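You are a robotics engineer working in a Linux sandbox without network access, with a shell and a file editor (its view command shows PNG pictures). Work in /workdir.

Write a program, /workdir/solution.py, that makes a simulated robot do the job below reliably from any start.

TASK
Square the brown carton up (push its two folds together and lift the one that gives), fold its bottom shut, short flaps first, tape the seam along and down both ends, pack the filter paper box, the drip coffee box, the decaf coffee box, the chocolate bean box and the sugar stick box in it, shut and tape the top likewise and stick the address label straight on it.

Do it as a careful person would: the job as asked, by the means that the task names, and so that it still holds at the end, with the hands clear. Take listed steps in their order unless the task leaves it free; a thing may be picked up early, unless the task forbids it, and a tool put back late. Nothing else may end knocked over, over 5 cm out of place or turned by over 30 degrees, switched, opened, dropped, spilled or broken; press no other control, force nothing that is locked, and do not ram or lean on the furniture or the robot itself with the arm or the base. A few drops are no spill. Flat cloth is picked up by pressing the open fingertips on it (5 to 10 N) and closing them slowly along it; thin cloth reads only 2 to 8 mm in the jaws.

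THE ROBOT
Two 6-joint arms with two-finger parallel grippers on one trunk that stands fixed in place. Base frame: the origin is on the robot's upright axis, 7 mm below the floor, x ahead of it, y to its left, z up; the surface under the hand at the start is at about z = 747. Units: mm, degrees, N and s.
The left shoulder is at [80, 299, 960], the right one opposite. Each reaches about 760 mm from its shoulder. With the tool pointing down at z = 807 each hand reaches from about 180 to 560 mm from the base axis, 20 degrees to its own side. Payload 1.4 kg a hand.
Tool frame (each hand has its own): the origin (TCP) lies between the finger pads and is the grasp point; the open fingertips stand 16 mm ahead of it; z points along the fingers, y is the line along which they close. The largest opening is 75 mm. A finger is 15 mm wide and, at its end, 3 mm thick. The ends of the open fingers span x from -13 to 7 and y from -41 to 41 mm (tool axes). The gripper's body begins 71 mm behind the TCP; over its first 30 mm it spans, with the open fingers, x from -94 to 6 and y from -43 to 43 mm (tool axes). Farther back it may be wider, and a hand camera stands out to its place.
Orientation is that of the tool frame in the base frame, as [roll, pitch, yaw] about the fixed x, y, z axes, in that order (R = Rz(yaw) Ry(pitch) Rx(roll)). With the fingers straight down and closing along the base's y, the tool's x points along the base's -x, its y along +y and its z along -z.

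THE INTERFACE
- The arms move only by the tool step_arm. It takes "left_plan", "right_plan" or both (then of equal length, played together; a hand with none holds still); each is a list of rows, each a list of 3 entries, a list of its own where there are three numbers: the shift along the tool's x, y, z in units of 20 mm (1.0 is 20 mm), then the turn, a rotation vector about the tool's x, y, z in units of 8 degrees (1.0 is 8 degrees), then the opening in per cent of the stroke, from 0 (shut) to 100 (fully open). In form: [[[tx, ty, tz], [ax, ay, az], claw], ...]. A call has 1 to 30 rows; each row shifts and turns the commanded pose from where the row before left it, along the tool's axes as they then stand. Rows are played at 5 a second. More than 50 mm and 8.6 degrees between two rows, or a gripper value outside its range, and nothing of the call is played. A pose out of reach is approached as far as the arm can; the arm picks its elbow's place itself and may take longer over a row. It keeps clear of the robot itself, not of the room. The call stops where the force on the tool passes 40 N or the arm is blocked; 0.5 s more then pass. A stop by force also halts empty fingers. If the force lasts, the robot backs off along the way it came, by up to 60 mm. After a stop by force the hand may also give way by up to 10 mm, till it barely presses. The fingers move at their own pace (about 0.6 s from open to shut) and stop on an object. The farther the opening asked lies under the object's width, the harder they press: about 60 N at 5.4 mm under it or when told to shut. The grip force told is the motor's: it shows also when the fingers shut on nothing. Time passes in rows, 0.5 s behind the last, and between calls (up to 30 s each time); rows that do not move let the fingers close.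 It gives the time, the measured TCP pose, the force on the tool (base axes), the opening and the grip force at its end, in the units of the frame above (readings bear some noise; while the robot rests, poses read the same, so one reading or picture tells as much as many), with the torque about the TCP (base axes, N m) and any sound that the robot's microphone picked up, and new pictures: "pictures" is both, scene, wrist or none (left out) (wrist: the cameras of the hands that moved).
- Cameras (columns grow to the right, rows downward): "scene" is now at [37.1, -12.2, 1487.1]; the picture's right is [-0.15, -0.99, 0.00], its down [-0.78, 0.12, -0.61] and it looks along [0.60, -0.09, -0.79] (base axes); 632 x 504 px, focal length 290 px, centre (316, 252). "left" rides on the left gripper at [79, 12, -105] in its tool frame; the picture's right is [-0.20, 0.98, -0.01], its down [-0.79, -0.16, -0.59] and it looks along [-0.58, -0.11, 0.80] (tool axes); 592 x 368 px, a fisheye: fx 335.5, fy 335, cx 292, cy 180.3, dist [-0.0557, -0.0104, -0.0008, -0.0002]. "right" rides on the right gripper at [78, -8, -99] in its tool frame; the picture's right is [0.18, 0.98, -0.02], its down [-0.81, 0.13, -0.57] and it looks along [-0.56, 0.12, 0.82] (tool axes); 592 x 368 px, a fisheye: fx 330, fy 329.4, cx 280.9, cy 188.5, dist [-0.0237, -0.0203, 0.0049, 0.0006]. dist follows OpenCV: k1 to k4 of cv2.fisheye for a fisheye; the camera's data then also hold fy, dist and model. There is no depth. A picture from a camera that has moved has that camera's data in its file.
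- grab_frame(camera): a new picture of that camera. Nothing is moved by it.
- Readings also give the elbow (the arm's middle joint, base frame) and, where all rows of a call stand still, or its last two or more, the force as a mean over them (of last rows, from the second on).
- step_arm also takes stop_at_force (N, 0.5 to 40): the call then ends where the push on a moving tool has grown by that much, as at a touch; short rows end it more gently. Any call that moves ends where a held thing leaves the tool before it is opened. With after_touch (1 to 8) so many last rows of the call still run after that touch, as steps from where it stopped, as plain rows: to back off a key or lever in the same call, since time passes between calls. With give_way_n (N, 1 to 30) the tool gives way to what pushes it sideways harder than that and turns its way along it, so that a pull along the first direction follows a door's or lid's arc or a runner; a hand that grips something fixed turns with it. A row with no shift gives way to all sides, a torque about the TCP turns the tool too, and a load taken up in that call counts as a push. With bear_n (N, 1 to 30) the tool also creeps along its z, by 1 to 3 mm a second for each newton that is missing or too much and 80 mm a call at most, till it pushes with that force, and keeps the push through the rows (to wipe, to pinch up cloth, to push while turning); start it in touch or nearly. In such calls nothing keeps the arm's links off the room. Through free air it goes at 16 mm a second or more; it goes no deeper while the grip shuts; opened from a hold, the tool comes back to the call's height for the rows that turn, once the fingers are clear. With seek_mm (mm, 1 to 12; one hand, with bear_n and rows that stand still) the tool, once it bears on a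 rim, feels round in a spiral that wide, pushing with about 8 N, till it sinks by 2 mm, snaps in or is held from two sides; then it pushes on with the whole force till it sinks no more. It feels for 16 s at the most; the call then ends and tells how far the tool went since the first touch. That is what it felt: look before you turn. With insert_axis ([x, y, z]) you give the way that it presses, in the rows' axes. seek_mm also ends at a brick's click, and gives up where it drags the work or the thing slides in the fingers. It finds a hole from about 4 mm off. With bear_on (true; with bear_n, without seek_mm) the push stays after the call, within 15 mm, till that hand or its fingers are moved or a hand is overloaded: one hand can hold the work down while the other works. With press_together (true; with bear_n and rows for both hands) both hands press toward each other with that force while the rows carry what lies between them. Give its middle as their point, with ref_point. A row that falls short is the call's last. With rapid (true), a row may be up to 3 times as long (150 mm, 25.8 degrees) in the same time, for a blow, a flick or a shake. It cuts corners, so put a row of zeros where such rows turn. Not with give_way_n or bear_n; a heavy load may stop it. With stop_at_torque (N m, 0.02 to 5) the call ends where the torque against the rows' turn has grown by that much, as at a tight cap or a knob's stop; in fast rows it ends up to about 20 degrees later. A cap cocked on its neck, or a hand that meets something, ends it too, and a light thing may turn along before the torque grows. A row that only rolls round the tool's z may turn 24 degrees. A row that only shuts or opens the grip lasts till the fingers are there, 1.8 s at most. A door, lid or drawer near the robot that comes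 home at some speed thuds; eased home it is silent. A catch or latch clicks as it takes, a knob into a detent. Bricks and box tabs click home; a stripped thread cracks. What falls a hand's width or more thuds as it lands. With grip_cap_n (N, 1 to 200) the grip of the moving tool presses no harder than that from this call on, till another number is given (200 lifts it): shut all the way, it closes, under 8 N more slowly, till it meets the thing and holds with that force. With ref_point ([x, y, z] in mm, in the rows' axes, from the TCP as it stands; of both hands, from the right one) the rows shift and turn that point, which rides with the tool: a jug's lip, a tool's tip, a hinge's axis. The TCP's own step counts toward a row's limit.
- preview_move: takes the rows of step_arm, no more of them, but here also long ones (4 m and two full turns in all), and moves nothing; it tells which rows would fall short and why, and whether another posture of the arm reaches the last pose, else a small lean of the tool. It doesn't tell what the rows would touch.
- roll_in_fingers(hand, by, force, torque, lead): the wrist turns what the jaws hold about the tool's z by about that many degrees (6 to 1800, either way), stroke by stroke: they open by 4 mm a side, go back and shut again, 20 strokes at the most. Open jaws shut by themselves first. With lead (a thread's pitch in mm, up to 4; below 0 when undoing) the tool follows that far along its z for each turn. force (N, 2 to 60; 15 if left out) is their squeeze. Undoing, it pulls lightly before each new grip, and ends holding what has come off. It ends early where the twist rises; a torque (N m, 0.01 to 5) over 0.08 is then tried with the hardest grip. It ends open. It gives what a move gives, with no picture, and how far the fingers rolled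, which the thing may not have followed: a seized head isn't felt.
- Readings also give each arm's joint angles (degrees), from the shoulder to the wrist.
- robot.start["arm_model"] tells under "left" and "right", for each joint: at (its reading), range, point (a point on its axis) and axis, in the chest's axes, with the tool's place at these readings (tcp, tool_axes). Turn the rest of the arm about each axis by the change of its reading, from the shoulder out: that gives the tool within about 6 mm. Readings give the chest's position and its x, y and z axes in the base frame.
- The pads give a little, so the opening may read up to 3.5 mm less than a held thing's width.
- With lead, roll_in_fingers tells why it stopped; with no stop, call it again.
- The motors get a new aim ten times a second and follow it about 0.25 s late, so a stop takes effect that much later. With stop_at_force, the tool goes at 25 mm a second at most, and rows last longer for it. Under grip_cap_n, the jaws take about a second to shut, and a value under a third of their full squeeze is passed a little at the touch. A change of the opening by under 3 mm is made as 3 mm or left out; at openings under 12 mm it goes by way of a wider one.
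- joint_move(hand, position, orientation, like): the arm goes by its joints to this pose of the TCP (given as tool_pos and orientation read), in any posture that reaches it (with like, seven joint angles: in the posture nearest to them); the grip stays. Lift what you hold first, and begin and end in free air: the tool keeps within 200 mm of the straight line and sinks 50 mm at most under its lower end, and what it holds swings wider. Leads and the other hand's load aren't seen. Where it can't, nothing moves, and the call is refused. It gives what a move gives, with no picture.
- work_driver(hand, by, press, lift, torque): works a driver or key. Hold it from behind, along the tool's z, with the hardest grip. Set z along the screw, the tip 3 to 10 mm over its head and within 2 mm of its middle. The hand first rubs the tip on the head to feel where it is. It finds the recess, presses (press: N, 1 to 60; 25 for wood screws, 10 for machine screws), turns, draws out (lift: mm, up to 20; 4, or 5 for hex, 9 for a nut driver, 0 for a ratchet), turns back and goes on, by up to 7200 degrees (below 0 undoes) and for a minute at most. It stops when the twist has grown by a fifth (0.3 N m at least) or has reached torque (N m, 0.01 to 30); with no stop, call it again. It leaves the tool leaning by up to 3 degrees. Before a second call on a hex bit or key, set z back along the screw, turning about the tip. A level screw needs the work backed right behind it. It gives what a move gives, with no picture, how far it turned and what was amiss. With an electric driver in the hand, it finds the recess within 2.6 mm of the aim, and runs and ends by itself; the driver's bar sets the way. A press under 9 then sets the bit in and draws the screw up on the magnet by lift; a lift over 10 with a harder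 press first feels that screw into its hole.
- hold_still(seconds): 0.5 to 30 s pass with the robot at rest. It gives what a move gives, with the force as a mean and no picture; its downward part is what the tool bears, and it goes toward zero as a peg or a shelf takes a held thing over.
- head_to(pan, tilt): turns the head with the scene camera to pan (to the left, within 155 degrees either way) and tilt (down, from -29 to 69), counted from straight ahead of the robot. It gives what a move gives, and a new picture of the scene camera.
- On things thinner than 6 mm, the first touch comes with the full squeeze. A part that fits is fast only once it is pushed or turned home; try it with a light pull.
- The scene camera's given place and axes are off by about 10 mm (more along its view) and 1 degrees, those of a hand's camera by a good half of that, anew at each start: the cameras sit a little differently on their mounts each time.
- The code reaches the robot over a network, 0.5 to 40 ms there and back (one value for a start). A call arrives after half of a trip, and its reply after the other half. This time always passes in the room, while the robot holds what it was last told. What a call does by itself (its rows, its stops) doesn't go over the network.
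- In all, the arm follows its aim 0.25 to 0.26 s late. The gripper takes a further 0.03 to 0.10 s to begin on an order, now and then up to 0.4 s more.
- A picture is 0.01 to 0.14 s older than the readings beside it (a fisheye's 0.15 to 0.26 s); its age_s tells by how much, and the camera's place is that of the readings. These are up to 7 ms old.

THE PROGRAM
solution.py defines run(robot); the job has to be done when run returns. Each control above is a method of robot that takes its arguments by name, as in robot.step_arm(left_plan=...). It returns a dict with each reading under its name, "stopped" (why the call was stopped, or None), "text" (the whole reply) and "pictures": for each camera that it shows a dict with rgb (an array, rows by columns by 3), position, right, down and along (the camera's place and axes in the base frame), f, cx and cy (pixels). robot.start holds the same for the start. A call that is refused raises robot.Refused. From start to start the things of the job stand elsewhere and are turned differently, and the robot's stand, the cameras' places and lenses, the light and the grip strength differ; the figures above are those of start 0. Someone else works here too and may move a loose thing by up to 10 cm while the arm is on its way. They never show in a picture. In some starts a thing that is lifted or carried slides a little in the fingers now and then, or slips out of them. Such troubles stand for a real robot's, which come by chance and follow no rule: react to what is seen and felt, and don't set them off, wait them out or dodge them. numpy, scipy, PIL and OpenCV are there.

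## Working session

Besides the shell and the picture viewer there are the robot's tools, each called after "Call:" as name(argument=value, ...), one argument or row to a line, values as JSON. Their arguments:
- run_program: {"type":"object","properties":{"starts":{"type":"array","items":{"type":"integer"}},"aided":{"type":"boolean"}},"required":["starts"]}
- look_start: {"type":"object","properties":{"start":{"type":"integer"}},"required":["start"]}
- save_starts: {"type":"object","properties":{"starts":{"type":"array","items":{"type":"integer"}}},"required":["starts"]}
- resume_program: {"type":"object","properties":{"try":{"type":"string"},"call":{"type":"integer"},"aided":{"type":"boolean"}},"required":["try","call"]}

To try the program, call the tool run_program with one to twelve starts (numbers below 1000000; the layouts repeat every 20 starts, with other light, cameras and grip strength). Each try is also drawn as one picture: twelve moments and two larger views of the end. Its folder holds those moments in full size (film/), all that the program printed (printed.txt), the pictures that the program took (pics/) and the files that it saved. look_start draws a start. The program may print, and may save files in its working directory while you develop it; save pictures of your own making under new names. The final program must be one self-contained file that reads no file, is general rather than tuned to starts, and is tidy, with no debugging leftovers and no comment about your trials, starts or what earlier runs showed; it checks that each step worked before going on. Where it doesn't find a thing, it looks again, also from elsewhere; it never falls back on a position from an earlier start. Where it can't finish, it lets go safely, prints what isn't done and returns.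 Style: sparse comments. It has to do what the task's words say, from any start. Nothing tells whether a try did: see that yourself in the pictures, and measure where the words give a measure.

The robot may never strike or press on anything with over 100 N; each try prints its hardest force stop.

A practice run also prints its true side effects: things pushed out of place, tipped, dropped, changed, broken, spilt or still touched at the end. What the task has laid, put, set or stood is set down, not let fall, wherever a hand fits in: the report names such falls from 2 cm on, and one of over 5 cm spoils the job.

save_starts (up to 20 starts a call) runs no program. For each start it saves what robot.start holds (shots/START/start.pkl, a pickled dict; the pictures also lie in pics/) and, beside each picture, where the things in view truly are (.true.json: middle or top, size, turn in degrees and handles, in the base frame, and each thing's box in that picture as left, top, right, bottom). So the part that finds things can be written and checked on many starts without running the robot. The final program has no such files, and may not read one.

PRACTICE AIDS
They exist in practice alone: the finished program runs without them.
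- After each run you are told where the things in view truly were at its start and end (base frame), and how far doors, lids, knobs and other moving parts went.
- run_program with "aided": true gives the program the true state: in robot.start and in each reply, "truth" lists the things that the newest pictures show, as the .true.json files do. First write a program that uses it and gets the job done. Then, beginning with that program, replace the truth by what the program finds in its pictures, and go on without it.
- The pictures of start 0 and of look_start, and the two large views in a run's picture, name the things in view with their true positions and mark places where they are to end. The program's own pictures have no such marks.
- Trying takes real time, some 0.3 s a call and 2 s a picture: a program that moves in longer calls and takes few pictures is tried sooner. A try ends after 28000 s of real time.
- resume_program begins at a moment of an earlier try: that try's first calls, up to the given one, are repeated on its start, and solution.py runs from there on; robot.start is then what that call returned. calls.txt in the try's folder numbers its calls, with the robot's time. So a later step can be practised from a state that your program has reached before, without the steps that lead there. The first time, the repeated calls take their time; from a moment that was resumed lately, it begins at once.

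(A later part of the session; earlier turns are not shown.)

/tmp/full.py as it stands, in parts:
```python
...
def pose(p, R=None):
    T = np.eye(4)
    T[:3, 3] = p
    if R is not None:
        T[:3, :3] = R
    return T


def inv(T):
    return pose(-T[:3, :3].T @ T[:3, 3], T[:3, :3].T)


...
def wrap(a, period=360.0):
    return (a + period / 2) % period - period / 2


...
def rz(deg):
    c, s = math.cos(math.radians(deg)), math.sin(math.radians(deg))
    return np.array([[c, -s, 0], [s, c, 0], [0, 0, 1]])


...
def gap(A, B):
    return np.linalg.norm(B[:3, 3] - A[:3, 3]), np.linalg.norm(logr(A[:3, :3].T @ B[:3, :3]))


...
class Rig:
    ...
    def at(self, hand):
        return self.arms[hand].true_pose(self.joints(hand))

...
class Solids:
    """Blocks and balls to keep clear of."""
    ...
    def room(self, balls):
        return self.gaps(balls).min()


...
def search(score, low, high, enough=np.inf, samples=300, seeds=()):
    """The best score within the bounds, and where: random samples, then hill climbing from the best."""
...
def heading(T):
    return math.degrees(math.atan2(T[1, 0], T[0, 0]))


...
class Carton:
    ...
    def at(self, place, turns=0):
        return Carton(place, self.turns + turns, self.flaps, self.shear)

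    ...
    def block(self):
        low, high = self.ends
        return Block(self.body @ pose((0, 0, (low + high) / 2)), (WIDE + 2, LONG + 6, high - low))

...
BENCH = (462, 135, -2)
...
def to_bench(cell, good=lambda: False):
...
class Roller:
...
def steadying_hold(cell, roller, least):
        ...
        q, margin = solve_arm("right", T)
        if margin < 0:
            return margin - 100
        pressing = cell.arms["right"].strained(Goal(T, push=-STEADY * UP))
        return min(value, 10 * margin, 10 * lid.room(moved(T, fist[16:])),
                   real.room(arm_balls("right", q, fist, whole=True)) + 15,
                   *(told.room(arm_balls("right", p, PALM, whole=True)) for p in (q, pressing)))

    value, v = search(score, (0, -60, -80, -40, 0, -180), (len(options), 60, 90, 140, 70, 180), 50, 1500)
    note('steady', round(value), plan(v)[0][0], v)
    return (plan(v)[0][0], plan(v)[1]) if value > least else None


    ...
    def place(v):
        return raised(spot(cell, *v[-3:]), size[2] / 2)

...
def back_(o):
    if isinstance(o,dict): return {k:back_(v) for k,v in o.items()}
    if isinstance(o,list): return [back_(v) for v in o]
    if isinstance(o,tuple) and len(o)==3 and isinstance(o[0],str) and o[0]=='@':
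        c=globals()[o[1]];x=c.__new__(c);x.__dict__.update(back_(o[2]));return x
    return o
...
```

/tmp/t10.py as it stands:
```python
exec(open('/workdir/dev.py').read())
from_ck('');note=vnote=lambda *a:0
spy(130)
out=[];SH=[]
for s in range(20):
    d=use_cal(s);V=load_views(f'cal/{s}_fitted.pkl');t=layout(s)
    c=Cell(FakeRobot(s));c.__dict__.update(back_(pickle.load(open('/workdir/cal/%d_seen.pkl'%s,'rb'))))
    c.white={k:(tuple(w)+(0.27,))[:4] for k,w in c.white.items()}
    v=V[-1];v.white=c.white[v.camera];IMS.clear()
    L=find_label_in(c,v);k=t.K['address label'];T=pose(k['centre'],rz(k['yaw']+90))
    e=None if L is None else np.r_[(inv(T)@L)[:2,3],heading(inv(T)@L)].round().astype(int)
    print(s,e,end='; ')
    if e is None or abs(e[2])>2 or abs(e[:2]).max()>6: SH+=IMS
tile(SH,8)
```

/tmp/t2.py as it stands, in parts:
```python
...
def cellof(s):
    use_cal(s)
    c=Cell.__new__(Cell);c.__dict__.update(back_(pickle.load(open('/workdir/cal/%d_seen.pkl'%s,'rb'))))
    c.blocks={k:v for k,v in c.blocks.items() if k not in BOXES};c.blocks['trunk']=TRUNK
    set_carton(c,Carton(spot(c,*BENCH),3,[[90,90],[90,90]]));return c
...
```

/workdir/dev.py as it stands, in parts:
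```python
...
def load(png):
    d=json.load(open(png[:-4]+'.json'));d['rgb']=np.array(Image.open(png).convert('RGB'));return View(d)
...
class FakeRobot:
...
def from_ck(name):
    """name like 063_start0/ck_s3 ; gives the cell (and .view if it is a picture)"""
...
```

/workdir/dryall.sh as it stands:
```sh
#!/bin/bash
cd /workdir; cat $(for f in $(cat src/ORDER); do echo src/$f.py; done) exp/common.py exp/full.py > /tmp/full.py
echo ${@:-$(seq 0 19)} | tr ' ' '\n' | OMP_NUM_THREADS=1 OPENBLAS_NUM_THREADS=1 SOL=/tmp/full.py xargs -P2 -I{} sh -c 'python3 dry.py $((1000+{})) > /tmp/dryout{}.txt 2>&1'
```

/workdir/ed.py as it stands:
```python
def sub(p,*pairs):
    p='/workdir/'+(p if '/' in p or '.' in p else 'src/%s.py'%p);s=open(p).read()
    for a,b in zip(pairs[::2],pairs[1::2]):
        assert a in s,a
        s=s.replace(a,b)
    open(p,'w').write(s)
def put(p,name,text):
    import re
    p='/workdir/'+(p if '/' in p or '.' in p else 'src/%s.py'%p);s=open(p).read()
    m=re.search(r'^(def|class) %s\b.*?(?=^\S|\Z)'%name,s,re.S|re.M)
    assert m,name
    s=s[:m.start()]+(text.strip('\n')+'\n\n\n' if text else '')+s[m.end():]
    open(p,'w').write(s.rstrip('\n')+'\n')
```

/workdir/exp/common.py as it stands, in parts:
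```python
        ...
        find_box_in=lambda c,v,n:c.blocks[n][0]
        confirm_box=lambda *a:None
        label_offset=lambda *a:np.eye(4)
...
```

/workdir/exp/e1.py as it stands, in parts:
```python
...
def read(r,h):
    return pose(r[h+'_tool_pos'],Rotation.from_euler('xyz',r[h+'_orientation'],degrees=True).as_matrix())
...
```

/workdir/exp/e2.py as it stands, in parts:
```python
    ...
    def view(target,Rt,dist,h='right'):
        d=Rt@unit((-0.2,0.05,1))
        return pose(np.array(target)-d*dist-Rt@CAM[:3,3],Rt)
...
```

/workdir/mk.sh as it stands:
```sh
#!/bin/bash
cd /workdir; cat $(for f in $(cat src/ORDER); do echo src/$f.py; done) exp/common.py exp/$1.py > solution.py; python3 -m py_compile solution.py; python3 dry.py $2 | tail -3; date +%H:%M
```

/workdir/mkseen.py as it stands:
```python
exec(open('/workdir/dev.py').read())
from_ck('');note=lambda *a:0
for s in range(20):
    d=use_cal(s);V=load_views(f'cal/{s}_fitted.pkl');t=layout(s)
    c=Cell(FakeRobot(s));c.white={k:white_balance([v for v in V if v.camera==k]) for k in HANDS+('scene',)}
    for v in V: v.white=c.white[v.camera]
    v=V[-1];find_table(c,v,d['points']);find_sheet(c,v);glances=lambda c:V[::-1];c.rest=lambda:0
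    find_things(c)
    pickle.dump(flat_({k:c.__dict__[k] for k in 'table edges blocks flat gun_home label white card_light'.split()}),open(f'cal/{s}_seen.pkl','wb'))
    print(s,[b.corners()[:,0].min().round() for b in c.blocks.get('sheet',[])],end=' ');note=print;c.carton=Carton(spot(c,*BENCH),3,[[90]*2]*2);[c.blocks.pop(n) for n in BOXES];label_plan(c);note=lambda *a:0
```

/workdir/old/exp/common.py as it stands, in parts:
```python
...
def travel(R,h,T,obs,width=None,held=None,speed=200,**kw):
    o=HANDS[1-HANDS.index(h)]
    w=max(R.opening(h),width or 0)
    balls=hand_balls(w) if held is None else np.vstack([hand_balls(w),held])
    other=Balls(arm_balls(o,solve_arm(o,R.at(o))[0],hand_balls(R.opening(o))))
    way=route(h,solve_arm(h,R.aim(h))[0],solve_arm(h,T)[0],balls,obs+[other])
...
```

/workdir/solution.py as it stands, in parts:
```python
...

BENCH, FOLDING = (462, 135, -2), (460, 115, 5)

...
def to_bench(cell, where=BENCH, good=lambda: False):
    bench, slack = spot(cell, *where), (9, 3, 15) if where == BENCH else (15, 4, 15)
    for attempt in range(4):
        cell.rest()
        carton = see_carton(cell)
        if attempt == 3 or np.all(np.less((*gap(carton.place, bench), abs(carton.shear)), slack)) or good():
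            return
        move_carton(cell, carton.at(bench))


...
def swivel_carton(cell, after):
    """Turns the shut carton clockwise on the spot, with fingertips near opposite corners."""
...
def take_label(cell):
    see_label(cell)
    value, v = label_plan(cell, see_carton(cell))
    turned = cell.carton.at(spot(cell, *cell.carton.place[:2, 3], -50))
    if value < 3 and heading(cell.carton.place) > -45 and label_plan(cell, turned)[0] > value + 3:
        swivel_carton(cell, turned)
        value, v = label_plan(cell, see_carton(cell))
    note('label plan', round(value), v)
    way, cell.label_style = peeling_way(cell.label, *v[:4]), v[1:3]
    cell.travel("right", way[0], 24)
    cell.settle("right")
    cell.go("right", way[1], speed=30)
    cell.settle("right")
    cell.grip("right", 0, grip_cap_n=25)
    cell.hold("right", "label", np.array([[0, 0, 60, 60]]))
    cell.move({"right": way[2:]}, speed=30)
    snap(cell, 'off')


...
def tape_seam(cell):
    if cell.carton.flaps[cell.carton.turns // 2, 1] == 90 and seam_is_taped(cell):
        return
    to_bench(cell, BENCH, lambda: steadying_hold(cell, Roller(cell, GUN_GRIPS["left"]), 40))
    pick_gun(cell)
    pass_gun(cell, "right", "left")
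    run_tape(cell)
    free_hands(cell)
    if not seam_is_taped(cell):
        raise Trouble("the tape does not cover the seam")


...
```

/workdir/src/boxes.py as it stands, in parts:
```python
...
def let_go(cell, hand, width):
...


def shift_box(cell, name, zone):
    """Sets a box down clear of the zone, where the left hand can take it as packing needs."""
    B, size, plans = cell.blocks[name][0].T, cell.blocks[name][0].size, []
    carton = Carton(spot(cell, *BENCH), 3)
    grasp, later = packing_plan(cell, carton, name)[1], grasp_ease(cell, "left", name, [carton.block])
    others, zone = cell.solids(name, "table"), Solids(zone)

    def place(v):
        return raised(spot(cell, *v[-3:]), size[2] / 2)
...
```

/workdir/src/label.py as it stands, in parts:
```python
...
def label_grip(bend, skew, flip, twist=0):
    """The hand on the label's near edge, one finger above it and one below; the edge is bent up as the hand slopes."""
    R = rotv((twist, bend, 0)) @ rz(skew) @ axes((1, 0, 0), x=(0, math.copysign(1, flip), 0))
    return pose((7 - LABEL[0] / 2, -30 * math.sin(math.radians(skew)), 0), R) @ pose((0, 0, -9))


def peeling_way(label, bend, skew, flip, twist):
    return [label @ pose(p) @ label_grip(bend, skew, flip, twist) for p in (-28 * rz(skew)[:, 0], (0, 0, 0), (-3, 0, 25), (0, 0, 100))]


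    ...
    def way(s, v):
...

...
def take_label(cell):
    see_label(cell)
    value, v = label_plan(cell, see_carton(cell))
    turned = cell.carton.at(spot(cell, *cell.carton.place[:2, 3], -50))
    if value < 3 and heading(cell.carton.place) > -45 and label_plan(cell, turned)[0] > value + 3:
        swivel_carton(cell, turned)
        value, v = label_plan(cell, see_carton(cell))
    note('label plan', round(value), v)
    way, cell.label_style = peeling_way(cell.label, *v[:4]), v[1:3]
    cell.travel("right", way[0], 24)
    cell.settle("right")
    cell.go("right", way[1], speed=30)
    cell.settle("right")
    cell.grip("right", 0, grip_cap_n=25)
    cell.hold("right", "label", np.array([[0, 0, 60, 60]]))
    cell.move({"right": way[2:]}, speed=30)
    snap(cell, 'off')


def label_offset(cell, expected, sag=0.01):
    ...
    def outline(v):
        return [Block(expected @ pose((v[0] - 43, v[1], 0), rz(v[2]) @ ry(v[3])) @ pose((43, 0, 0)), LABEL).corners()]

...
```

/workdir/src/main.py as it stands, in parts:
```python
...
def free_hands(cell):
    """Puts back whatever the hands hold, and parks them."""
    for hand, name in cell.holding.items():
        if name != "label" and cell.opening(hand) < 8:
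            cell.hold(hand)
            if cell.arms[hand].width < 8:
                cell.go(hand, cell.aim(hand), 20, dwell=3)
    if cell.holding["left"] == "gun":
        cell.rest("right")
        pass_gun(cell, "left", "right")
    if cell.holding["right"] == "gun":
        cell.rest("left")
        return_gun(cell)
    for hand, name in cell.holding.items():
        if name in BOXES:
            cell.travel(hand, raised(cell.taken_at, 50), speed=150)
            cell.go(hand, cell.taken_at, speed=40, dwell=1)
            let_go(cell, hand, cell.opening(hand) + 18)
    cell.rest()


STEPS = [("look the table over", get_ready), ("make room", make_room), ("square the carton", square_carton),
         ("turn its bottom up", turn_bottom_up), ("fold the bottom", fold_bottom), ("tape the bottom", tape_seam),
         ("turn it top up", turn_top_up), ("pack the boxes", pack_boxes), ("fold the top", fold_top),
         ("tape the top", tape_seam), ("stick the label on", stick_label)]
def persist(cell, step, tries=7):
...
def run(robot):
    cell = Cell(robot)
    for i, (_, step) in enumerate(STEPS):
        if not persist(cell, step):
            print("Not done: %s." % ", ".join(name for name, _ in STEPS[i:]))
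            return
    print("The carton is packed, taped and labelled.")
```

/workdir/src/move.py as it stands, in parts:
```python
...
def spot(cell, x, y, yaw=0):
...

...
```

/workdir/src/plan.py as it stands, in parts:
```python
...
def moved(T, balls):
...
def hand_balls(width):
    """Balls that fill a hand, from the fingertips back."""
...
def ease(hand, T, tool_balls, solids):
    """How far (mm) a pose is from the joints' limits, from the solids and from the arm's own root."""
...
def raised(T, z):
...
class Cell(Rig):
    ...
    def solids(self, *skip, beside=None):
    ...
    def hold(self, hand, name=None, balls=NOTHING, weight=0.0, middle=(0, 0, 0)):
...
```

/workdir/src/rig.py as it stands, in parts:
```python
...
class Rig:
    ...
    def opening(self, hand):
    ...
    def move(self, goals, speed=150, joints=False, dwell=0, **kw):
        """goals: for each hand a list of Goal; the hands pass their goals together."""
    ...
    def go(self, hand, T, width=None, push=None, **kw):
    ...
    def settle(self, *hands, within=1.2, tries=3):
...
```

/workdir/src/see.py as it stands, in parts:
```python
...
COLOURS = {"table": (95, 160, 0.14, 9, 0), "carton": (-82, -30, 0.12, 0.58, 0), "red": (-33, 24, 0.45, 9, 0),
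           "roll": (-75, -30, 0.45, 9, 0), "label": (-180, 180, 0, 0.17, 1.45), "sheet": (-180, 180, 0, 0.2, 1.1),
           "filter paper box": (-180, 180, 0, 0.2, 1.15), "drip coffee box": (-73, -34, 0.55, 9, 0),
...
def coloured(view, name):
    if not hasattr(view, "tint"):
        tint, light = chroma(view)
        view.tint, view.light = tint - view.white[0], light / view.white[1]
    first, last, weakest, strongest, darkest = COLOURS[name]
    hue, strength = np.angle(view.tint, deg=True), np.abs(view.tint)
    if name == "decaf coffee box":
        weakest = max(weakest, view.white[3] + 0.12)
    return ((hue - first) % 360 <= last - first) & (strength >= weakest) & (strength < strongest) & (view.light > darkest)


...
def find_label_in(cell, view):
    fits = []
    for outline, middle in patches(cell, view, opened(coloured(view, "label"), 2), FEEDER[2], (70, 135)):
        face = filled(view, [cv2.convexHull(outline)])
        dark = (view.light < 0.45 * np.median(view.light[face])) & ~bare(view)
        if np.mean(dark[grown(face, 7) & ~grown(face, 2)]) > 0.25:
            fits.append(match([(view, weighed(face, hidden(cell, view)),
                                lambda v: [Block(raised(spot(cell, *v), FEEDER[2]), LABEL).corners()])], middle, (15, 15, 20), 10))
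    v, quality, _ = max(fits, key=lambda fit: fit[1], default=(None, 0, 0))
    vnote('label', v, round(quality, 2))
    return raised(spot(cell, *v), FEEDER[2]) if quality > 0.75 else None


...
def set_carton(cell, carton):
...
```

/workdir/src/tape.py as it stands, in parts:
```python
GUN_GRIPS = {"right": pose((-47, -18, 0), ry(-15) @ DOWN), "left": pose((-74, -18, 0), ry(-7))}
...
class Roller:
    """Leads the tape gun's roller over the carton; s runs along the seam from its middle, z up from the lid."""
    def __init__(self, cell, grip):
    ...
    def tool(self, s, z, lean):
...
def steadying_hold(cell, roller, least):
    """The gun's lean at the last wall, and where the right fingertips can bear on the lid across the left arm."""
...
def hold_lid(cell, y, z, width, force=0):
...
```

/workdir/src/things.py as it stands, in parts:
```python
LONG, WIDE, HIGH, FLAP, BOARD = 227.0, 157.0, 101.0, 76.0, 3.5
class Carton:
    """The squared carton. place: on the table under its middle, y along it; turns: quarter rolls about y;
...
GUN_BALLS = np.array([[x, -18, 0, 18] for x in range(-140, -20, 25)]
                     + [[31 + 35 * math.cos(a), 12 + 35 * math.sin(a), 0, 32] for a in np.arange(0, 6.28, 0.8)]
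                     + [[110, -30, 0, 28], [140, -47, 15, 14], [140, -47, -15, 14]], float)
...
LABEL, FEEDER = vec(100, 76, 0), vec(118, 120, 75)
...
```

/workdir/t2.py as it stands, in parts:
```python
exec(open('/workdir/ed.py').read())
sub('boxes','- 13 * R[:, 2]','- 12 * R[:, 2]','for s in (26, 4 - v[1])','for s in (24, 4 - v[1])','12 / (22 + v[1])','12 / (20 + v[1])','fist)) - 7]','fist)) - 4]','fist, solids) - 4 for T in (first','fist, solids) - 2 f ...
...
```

View /workdir/v/a.png

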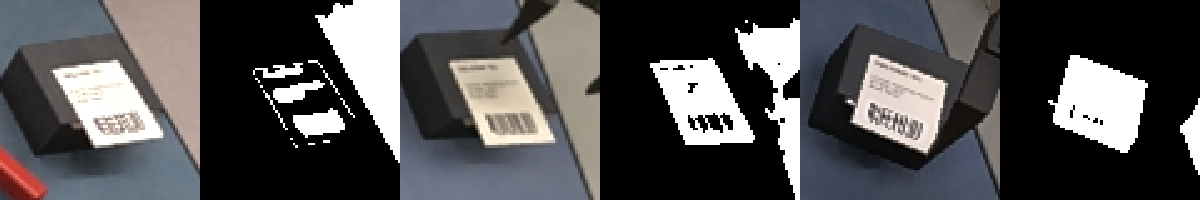

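```bash
cd /workdir && cat > /tmp/e.py <<'E'
exec(open('/workdir/ed.py').read())
sub('see','view.tint, view.light = tint - view.white[0], light / view.white[1]','view.tint, view.light = (tint - view.white[0]) * (light < 236), light / view.white[1]',
'"label": (-180, 180, 0, 0.17, 1.45)','"label": (-180, 180, 0, 0.22, 1.45)','''middle, (15, 15, 20), 10))
    v, quality''','''(*middle[:2], wrap(middle[2], 90)), (15, 15, 20), 10))
    v, quality''')
sub('label','pose((7 - LABEL[0] / 2,','pose((10 - LABEL[0] / 2,','v[0] - 43','v[0] - 40','pose((43, 0, 0))','pose((40, 0, 0))',
'''    return [label @ pose(p) @ label_grip(bend, skew, flip, twist) for p in (-28 * rz(skew)[:, 0], (0, 0, 0), (-3, 0, 25), (0, 0, 100))]''',
'''    marks = -31 * rz(skew)[:, 0], (0, 0, 0), (0, 0, bend / 9), (-3, 0, 25), (0, 0, 100)
    return [label @ pose(p) @ label_grip(bend, skew, flip, twist) for p in marks]''',
'''    cell.go("right", way[1], speed=30)
    cell.settle("right")
    cell.grip''','''    cell.move({"right": way[1:3]}, speed=30)
    cell.settle("right")
    cell.grip''','way[2:]}, speed=30)','way[3:]}, speed=30)')
sub('main','''            print("Not done: %s." % ", ".join(name for name, _ in STEPS[i:]))
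''','''            if cell.holding["right"] == "label":
                persist(cell, lambda _: put_back(cell, "right"), 2)
            print("Not done: %s." % ", ".join(name for name, _ in STEPS[i:]))
''','''            cell.travel(hand, raised(cell.taken_at, 50), speed=150)
            cell.go(hand, cell.taken_at, speed=40, dwell=1)
            let_go(cell, hand, cell.opening(hand) + 18)
''','''            put_back(cell, hand)
''')
sub('boxes','''def shift_box(''','''def put_back(cell, hand):
    cell.travel(hand, raised(cell.taken_at, 50), speed=150)
    cell.go(hand, cell.taken_at, speed=40, dwell=1)
    let_go(cell, hand, cell.opening(hand) + 18)


def shift_box(''')
sub('label','''    cell.hold("right", "label"''','''    cell.taken_at = way[2]
    cell.hold("right", "label"''')
E
python3 /tmp/e.py; python3 /tmp/t10.py | tail -c 40; sed -i '$d' mkseen.py; python3 mkseen.py; sed -i 's/confirm_box=lambda \*a:None/confirm_box=lambda c,h,n:c.blocks[n][0].T\n        seam_is_taped=lambda c:True/' exp/common.py; time ./dryall.sh; for s in $(seq 1000 1019); do echo $s $(tail -n1 /tmp/dry_start$s/log.txt | cut -c1-60) $(grep -h "TROUBLE\|CRASH\|label plan" /tmp/dry_start$s/log.txt | cut -c1-150); done
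```

```text
2 -3 -1]; 18 [-2 -2  0]; 19 [-5 -5  0]; 
Still running in the background as job /tmp/bash_jobs.1000/7c599cc9735f (pid 16717).
```

```bash
cat /tmp/bash_jobs.1000/7c599cc9735f/stdout | tail -n 20 | sed 's/STEP 11 END call//; s/  */ /g'; cd /workdir; ./mk.sh full 0 >/dev/null & sleep 3; tail -n 6 /workdir/solution.py
```

```text
2 -3 -1]; 18 [-2 -2 0]; 19 [-5 -5 0]; 1000 396 label plan 8 [33.9 0.9 0.2 0.6 27.8]
1001 393 label plan 7 [20.9 44.8 0.4 0. 28. ]
1002 389 label plan 10 [20. 6.3 0.9 0.3 28. ]
1003 GAVE UP TROUBLE the arms cannot tape the carton where it stands tape_seam:2432 run_tape:1887
1004 389 label plan -6 [ 14.8 67.1 1. -23. 26.2]
1005 398 label plan 9 [ 20.1 -17.3 -0.4 0.4 27.5]
1006 406 label plan 0 [ 6.7 -66.2 0.7 10.9 42.1]
1007 386 label plan 8 [ 19.9 -26.7 -0.8 -0.2 28. ]
1008 394 label plan 6 [ 28.9 -35.6 -0.3 4.6 28. ]
1009 394 label plan 10 [18. 0. 1. 0. 28.]
1010 396 label plan 9 [19.8 9.3 0.6 0. 28. ]
1011 375 label plan 10 [19.7 -0.6 0.9 0. 28.1]
1012 401 label plan 7 [20. 44. 0.5 -0.1 28.1]
1013 390 label plan 6 [37.6 -7.2 0.1 13.3 27.5]
1014 386 label plan 9 [30.3 0.6 0.9 0. 28. ]
1015 394 label plan 9 [33.5 0. 1. 0. 27.9]
1016 401 label plan 10 [18. 0. 1. 0. 28.]
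1017 394 label plan 9 [ 20.1 -13.3 -0.5 0. 28. ]
1018 394 label plan 7 [21.5 43.7 1. -0. 28.1]
1019 391 label plan 10 [18. 0. 1. 0. 28.]
    if 'KEEP' in os.environ: note(*a)
def run(robot):
    R=Cell(robot);truth(robot.start)
    try: run_steps(R)
    except Exception: note('CRASH',traceback.format_exc()[-900:])
    away(robot)
```

```bash
cd /workdir; for s in $(seq 1000 1019); do echo -n "$s:" $(grep -h "^steady" /tmp/dry_start$s/log.txt | cut -d' ' -f2,3 | tr ' ' '/') "; "; done; echo; ./lg d 1003 4 9 | tail -n 12
```

```text
1000: 26/70 49/100 29/70 43/90 ; 1001: 17/65 49/100 26/65 42/85 ; 1002: 16/65 47/100 25/65 35/85 ; 1003: 12/60 48/100 25/65 25/85 ; 1004: 15/65 45/95 24/65 34/80 ; 1005: 12/65 48/100 20/65 36/85 ; 1006: 15/65 47/100 32/70 41/85 ; 1007: 21/65 42/95 26/65 35/80 ; 1008: 20/65 48/100 24/65 39/85 ; 1009: 18/65 49/100 30/70 40/90 ; 1010: 14/60 48/100 23/65 33/80 ; 1011: 18/65 50/100 32/70 39/90 ; 1012: 17/65 48/100 28/70 31/80 ; 1013: 19/65 50/100 29/70 39/85 ; 1014: 13/60 48/100 25/65 42/85 ; 1015: 13/60 49/100 24/65 41/85 ; 1016: 45/95 18/60 33/80 ; 1017: 12/60 48/100 22/65 39/85 ; 1018: 15/65 47/100 23/65 40/85 ; 1019: 18/65 49/100 32/70 43/90 ; 
stop 33 [44.8 53.4 61.9]
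pack decaf 8 [11.7 38.9] 8
pack chocolate 10 [1.6 -19.3] 9
pack sugar 11 [11.4 40.4] 11
STEP 8 fold the top call 254 t 739 09:13 cpu 57
sole 20 [-1.7 0]
STEP 9 tape the top call 296 t 863 09:14 cpu 66
steady 25 65 [1.8 -27 -36.4 67.8 25.1 27.7]
 gun hover [0 0]
steady 25 85 [5.5 -24.5 -12.1 50.9 24.8 -15.7]
TROUBLE the arms cannot tape the carton where it stands tape_seam:2432 run_tape:1887
GAVE UP
```

```bash
cd /workdir && cat > /tmp/t12.py <<'E'
exec(open('/tmp/t2.py').read().split('for s in (0,1')[0])
s=int(sys.argv[1]);cell=cellof(s);B=cell.blocks;Rig.__init__(cell,FakeRobot(s));R=[];note=lambda *a:R.append(a)
balls=np.vstack([hand_balls(22), moved(inv(GUN_GRIPS['left']), GUN_BALLS)]);end=LONG/2+12
for yaw in (-10,-2,6):
 for x in (430,462,490):
  print(s,yaw,x,end=': ')
  for y in (85,110,135,160):
    set_carton(cell,Carton(spot(cell,x,y,yaw),3,[[90,90],[90,90]]));r=Roller(cell,GUN_GRIPS['left']);R.clear()
    steadying_hold(cell,r,28)
    e=min(ease('left',r.tool(*a),balls,cell.solids('carton','gun','table')) for a in ((-end-35,-48,5),(-end,20,12),(-50,12,16),(20,12,32),(92,20,40),(end+30,-40,45),(end+60,-35,10),(end+110,0,10)))
    h=min(ease('right',hold_lid(cell,*a).T,hand_balls(70),cell.solids('carton')) for a in ((-40,70,70),(-40,3,40)))
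    print('%s/%s e%d h%d'%(*(R[0][1:3] if R else '--'),e,h),end=' | ')
  print()
E
python3 /tmp/t12.py 3 >/tmp/o1 & python3 /tmp/t12.py 12 > /tmp/o2; wait; cat /tmp/o1 /tmp/o2
```

```text
3 -10 430: -/- e30 h62 | -/- e30 h69 | -/- e30 h81 | -/- e30 h98 | 
3 -10 462: 23/60 e42 h46 | -/- e42 h55 | -/- e41 h69 | -/- e40 h88 | 
3 -10 490: 46/75 e57 h43 | 31/80 e56 h52 | 36/80 e56 h67 | 29/80 e56 h71 | 
3 -2 430: 35/65 e40 h47 | 27/70 e39 h55 | 27/70 e39 h69 | 21/70 e40 h87 | 
3 -2 462: 33/65 e50 h42 | 39/75 e50 h50 | 38/80 e49 h65 | 33/85 e49 h74 | 
3 -2 490: 29/60 e47 h43 | 30/70 e53 h52 | 34/80 e52 h58 | 27/90 e52 h40 | 
3 6 430: -/- e28 h42 | 28/65 e26 h51 | 32/75 e24 h66 | 26/85 e25 h77 | 
3 6 462: -/- e7 h43 | 19/60 e40 h52 | 22/70 e44 h55 | 24/80 e45 h38 | 
3 6 490: -/- e-104 h43 | -/- e19 h34 | 14/65 e50 h20 | 18/75 e50 h3 | 
12 -10 430: -/- e39 h99 | -/- e39 h99 | -/- e39 h99 | -/- e39 h99 | 
12 -10 462: 12/60 e47 h99 | 8/60 e47 h99 | 0/60 e46 h99 | 0/60 e45 h87 | 
12 -10 490: 42/80 e49 h99 | 39/80 e49 h90 | 39/85 e49 h73 | 30/90 e48 h54 | 
12 -2 430: 37/70 e32 h99 | 27/75 e30 h99 | 30/75 e30 h99 | 23/75 e32 h94 | 
12 -2 462: 39/70 e48 h99 | 46/80 e48 h91 | 44/85 e48 h75 | 36/90 e47 h56 | 
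12 -2 490: 32/65 e48 h70 | 37/75 e48 h56 | 31/80 e47 h40 | 28/95 e47 h23 | 
12 6 430: 30/60 e23 h99 | 35/70 e19 h93 | 39/80 e17 h77 | 30/85 e17 h59 | 
12 6 462: -/- e18 h65 | 23/65 e37 h52 | 31/75 e36 h37 | 26/85 e36 h20 | 
12 6 490: -/- e-100 h28 | -/- e32 h16 | 26/70 e47 h1 | 27/80 e48 h-104 | 
```

```bash
cd /workdir && sed -i 's/for yaw in (-10,-2,6)/for yaw in (-9,-6)/; s/for x in (430,462,490)/for x in (470,485,500)/; s/for y in (85,110,135,160)/for y in (70,90,110)/; s/print(.%s\/%s e%d h%d.%(\*(R\[0\]\[1:3\] if R else .--.),e,h),end/print(*(R[0][1:3] if R else "--"),R[0][3][1:].round().astype(int) if R else "",end/' /tmp/t12.py; python3 /tmp/t12.py 3 >/tmp/o1 & python3 /tmp/t12.py 19 > /tmp/o2; wait; cat /tmp/o1 /tmp/o2 | sed 's/  */ /g'
```

```text
3 -9 470: 28 60 [-60 6 68 37 31] | 30 70 [-20 -48 91 18 164] | 29 70 [-31 -55 94 16 169] | 
3 -9 485: 43 70 [-29 0 61 38 27] | 44 75 [-13 -43 27 29 12] | 29 80 [-34 -48 91 18 164] | 
3 -9 500: 39 70 [ -6 -28 75 20 157] | 45 75 [-26 -9 56 34 12] | 46 80 [-39 -32 56 28 20] | 
3 -6 470: 45 70 [-20 -23 42 30 14] | 43 75 [ -6 -19 40 30 5] | 41 75 [-39 -9 71 34 18] | 
3 -6 485: 40 65 [-49 -39 48 22 21] | 47 75 [-29 -40 40 24 15] | 45 80 [-32 -16 56 28 5] | 
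3 -6 500: 39 65 [-53 -41 46 21 17] | 37 70 [-25 9 61 37 4] | 46 80 [-39 -32 55 26 14] | 
19 -9 470: 33 75 [-43 -68 12 38 19] | 33 75 [-59 -45 16 31 -23] | 29 75 [-55 -21 43 40 -2] | 
19 -9 485: 41 80 [-19 -59 12 41 19] | 42 80 [-37 -13 41 42 -3] | 40 85 [-31 -31 79 26 169] | 
19 -9 500: 40 75 [-18 -27 35 45 24] | 44 80 [-43 -11 44 39 -3] | 46 85 [-13 -39 31 40 13] | 
19 -6 470: 41 75 [-22 -58 14 37 15] | 46 80 [-20 -42 29 38 17] | 41 80 [-25 -24 47 42 20] | 
19 -6 485: 37 70 [-39 -54 18 33 11] | 48 80 [-38 -15 44 38 3] | 48 85 [-22 -7 51 43 15] | 
19 -6 500: 36 70 [-25 -46 20 37 12] | 42 75 [-42 -19 51 39 22] | 46 85 [-21 -7 49 42 12] | 
```

```bash
cd /workdir && cat > /tmp/e.py <<'E'
exec(open('/workdir/ed.py').read())
sub('move','BENCH, FOLDING = (462, 135, -2), (460, 115, 5)','BENCH, FOLDING, SEALING = (462, 135, -2), (460, 115, 5), (485, 100, -6)','(9, 3, 15) if where == BENCH else (15, 4, 15)','(15, 4, 15) if where == FOLDING else (9, 3, 15)')
sub('main','to_bench(cell, BENCH, lambda: steadying_hold(cell, Roller(cell, GUN_GRIPS["left"]), 40))','to_bench(cell, SEALING if cell.packed else BENCH, lambda: steadying_hold(cell, Roller(cell, GUN_GRIPS["left"]), 42))')
sub('tape','''    value, v = search(score, (0, -60, -80, -40, 0, -180), (len(options), 60, 90, 140, 70, 180), 50, 1500)''','''    seeds = [(i + 0.5, -28, -28, 45, tilt, 15) for i in range(len(options)) for tilt in (25, 32, 40)]
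    value, v = search(score, (0, -60, -80, -40, 0, -180), (len(options), 60, 90, 140, 70, 180), 50, 1200, seeds)''')
E
python3 /tmp/e.py; python3 - <<'E'
exec(open('/workdir/dev.py').read())
from_ck('')
for s in range(20):
    d=back_(pickle.load(open('/workdir/cal/%d_seen.pkl'%s,'rb')));K=Carton(pose((485,100,d['table']),rz(-50)),3,[[90]*2]*2)
    print(s,round(Solids(d['blocks']['sheet']).room(K.block.balls(20))),round(Solids(d['blocks']['gun']).room(K.block.balls(20))),end='; ')
E
./dryall.sh 3 4 12 6;  for s in 1003 1004 1012 1006; do echo $s $(tail -n1 /tmp/dry_start$s/log.txt | cut -c1-60) $(grep -h "TROUBLE\|CRASH\|label plan\|tight" /tmp/dry_start$s/log.txt | cut -c1-150) $(grep -h "^steady" /tmp/dry_start$s/log.txt | cut -d' ' -f2,3 | tr ' ' '/'); done; cp /tmp/full.py solution.py; cp -r src old/src_078
```

```text
0 85 185; 1 3 133; 2 118 186; 3 132 85; 4 78 50; 5 146 256; 6 35 189; 7 138 58; 8 125 118; 9 53 110; 10 37 201; 11 133 195; 12 41 203; 13 54 88; 14 169 147; 15 91 146; 16 159 158; 17 41 72; 18 -2 144; 19 119 173; 1003 STEP 11 END call 391 tight 32 persist:2471 tape_seam:2433 run_tape:1896 label plan 10 [18. 0. 1. 0. 28.] 15/60 48/100 25/65 39/75
1004 STEP 11 END call 390 tight 31 persist:2471 tape_seam:2433 run_tape:1896 tight 32 tape_seam:2433 run_tape:1897 lead:1793 label plan -6 [ 14.8 67.1 1. -23. 26.2] 25/65 45/95 27/65 36/75
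1012 STEP 11 END call 400 label plan 7 [20. 44. 0.5 -0.1 28.1] 19/65 48/100 31/70 41/80
1006 STEP 11 END call 404 label plan 1 [ 7.6 -67.7 0.8 10.8 40.7] 19/65 49/100 32/70 44/80
```

```bash
cd /workdir && grep -h "tight" runs/07[45]_start*/log.txt | awk '{print $2,$NF}' | sort -n | head -8 | paste -s; cat > /tmp/e.py <<'E'
exec(open('/workdir/ed.py').read())
sub('label','''    turned = cell.carton.at(spot(cell, *cell.carton.place[:2, 3], -50))
''','''    turned = cell.carton.at(spot(cell, *SWIVELLING[:2], -50))
''','''        swivel_carton(cell, turned)
''','''        to_bench(cell, SWIVELLING, lambda: gap(cell.carton.place, turned.place)[0] < 20 or heading(cell.carton.place) < -25)
        swivel_carton(cell, cell.carton.at(spot(cell, *cell.carton.place[:2, 3], -50)))
''')
sub('move','BENCH, FOLDING, SEALING = (462, 135, -2), (460, 115, 5), (485, 100, -6)','BENCH, FOLDING, SEALING, SWIVELLING = (462, 135, -2), (460, 115, 5), (485, 100, -6), (440, 130, -10)')
E
python3 /tmp/e.py; ./dryall.sh 18 4; tail -qn2 /tmp/dry_start{1018,1004}/log.txt; cp /tmp/full.py solution.py; cp src/* old/src_078/
```

```text
-25 travel:830	-25 travel:830	-22 travel:830	-20 travel:830	-7 travel:830	-6 travel:830	-3 travel:830	10 travel:830
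pin 20 [-154.4    3.4   12.3]
STEP 11 END call 402
pin 20 [-62.9   0.5  76.7]
STEP 11 END call 398
```

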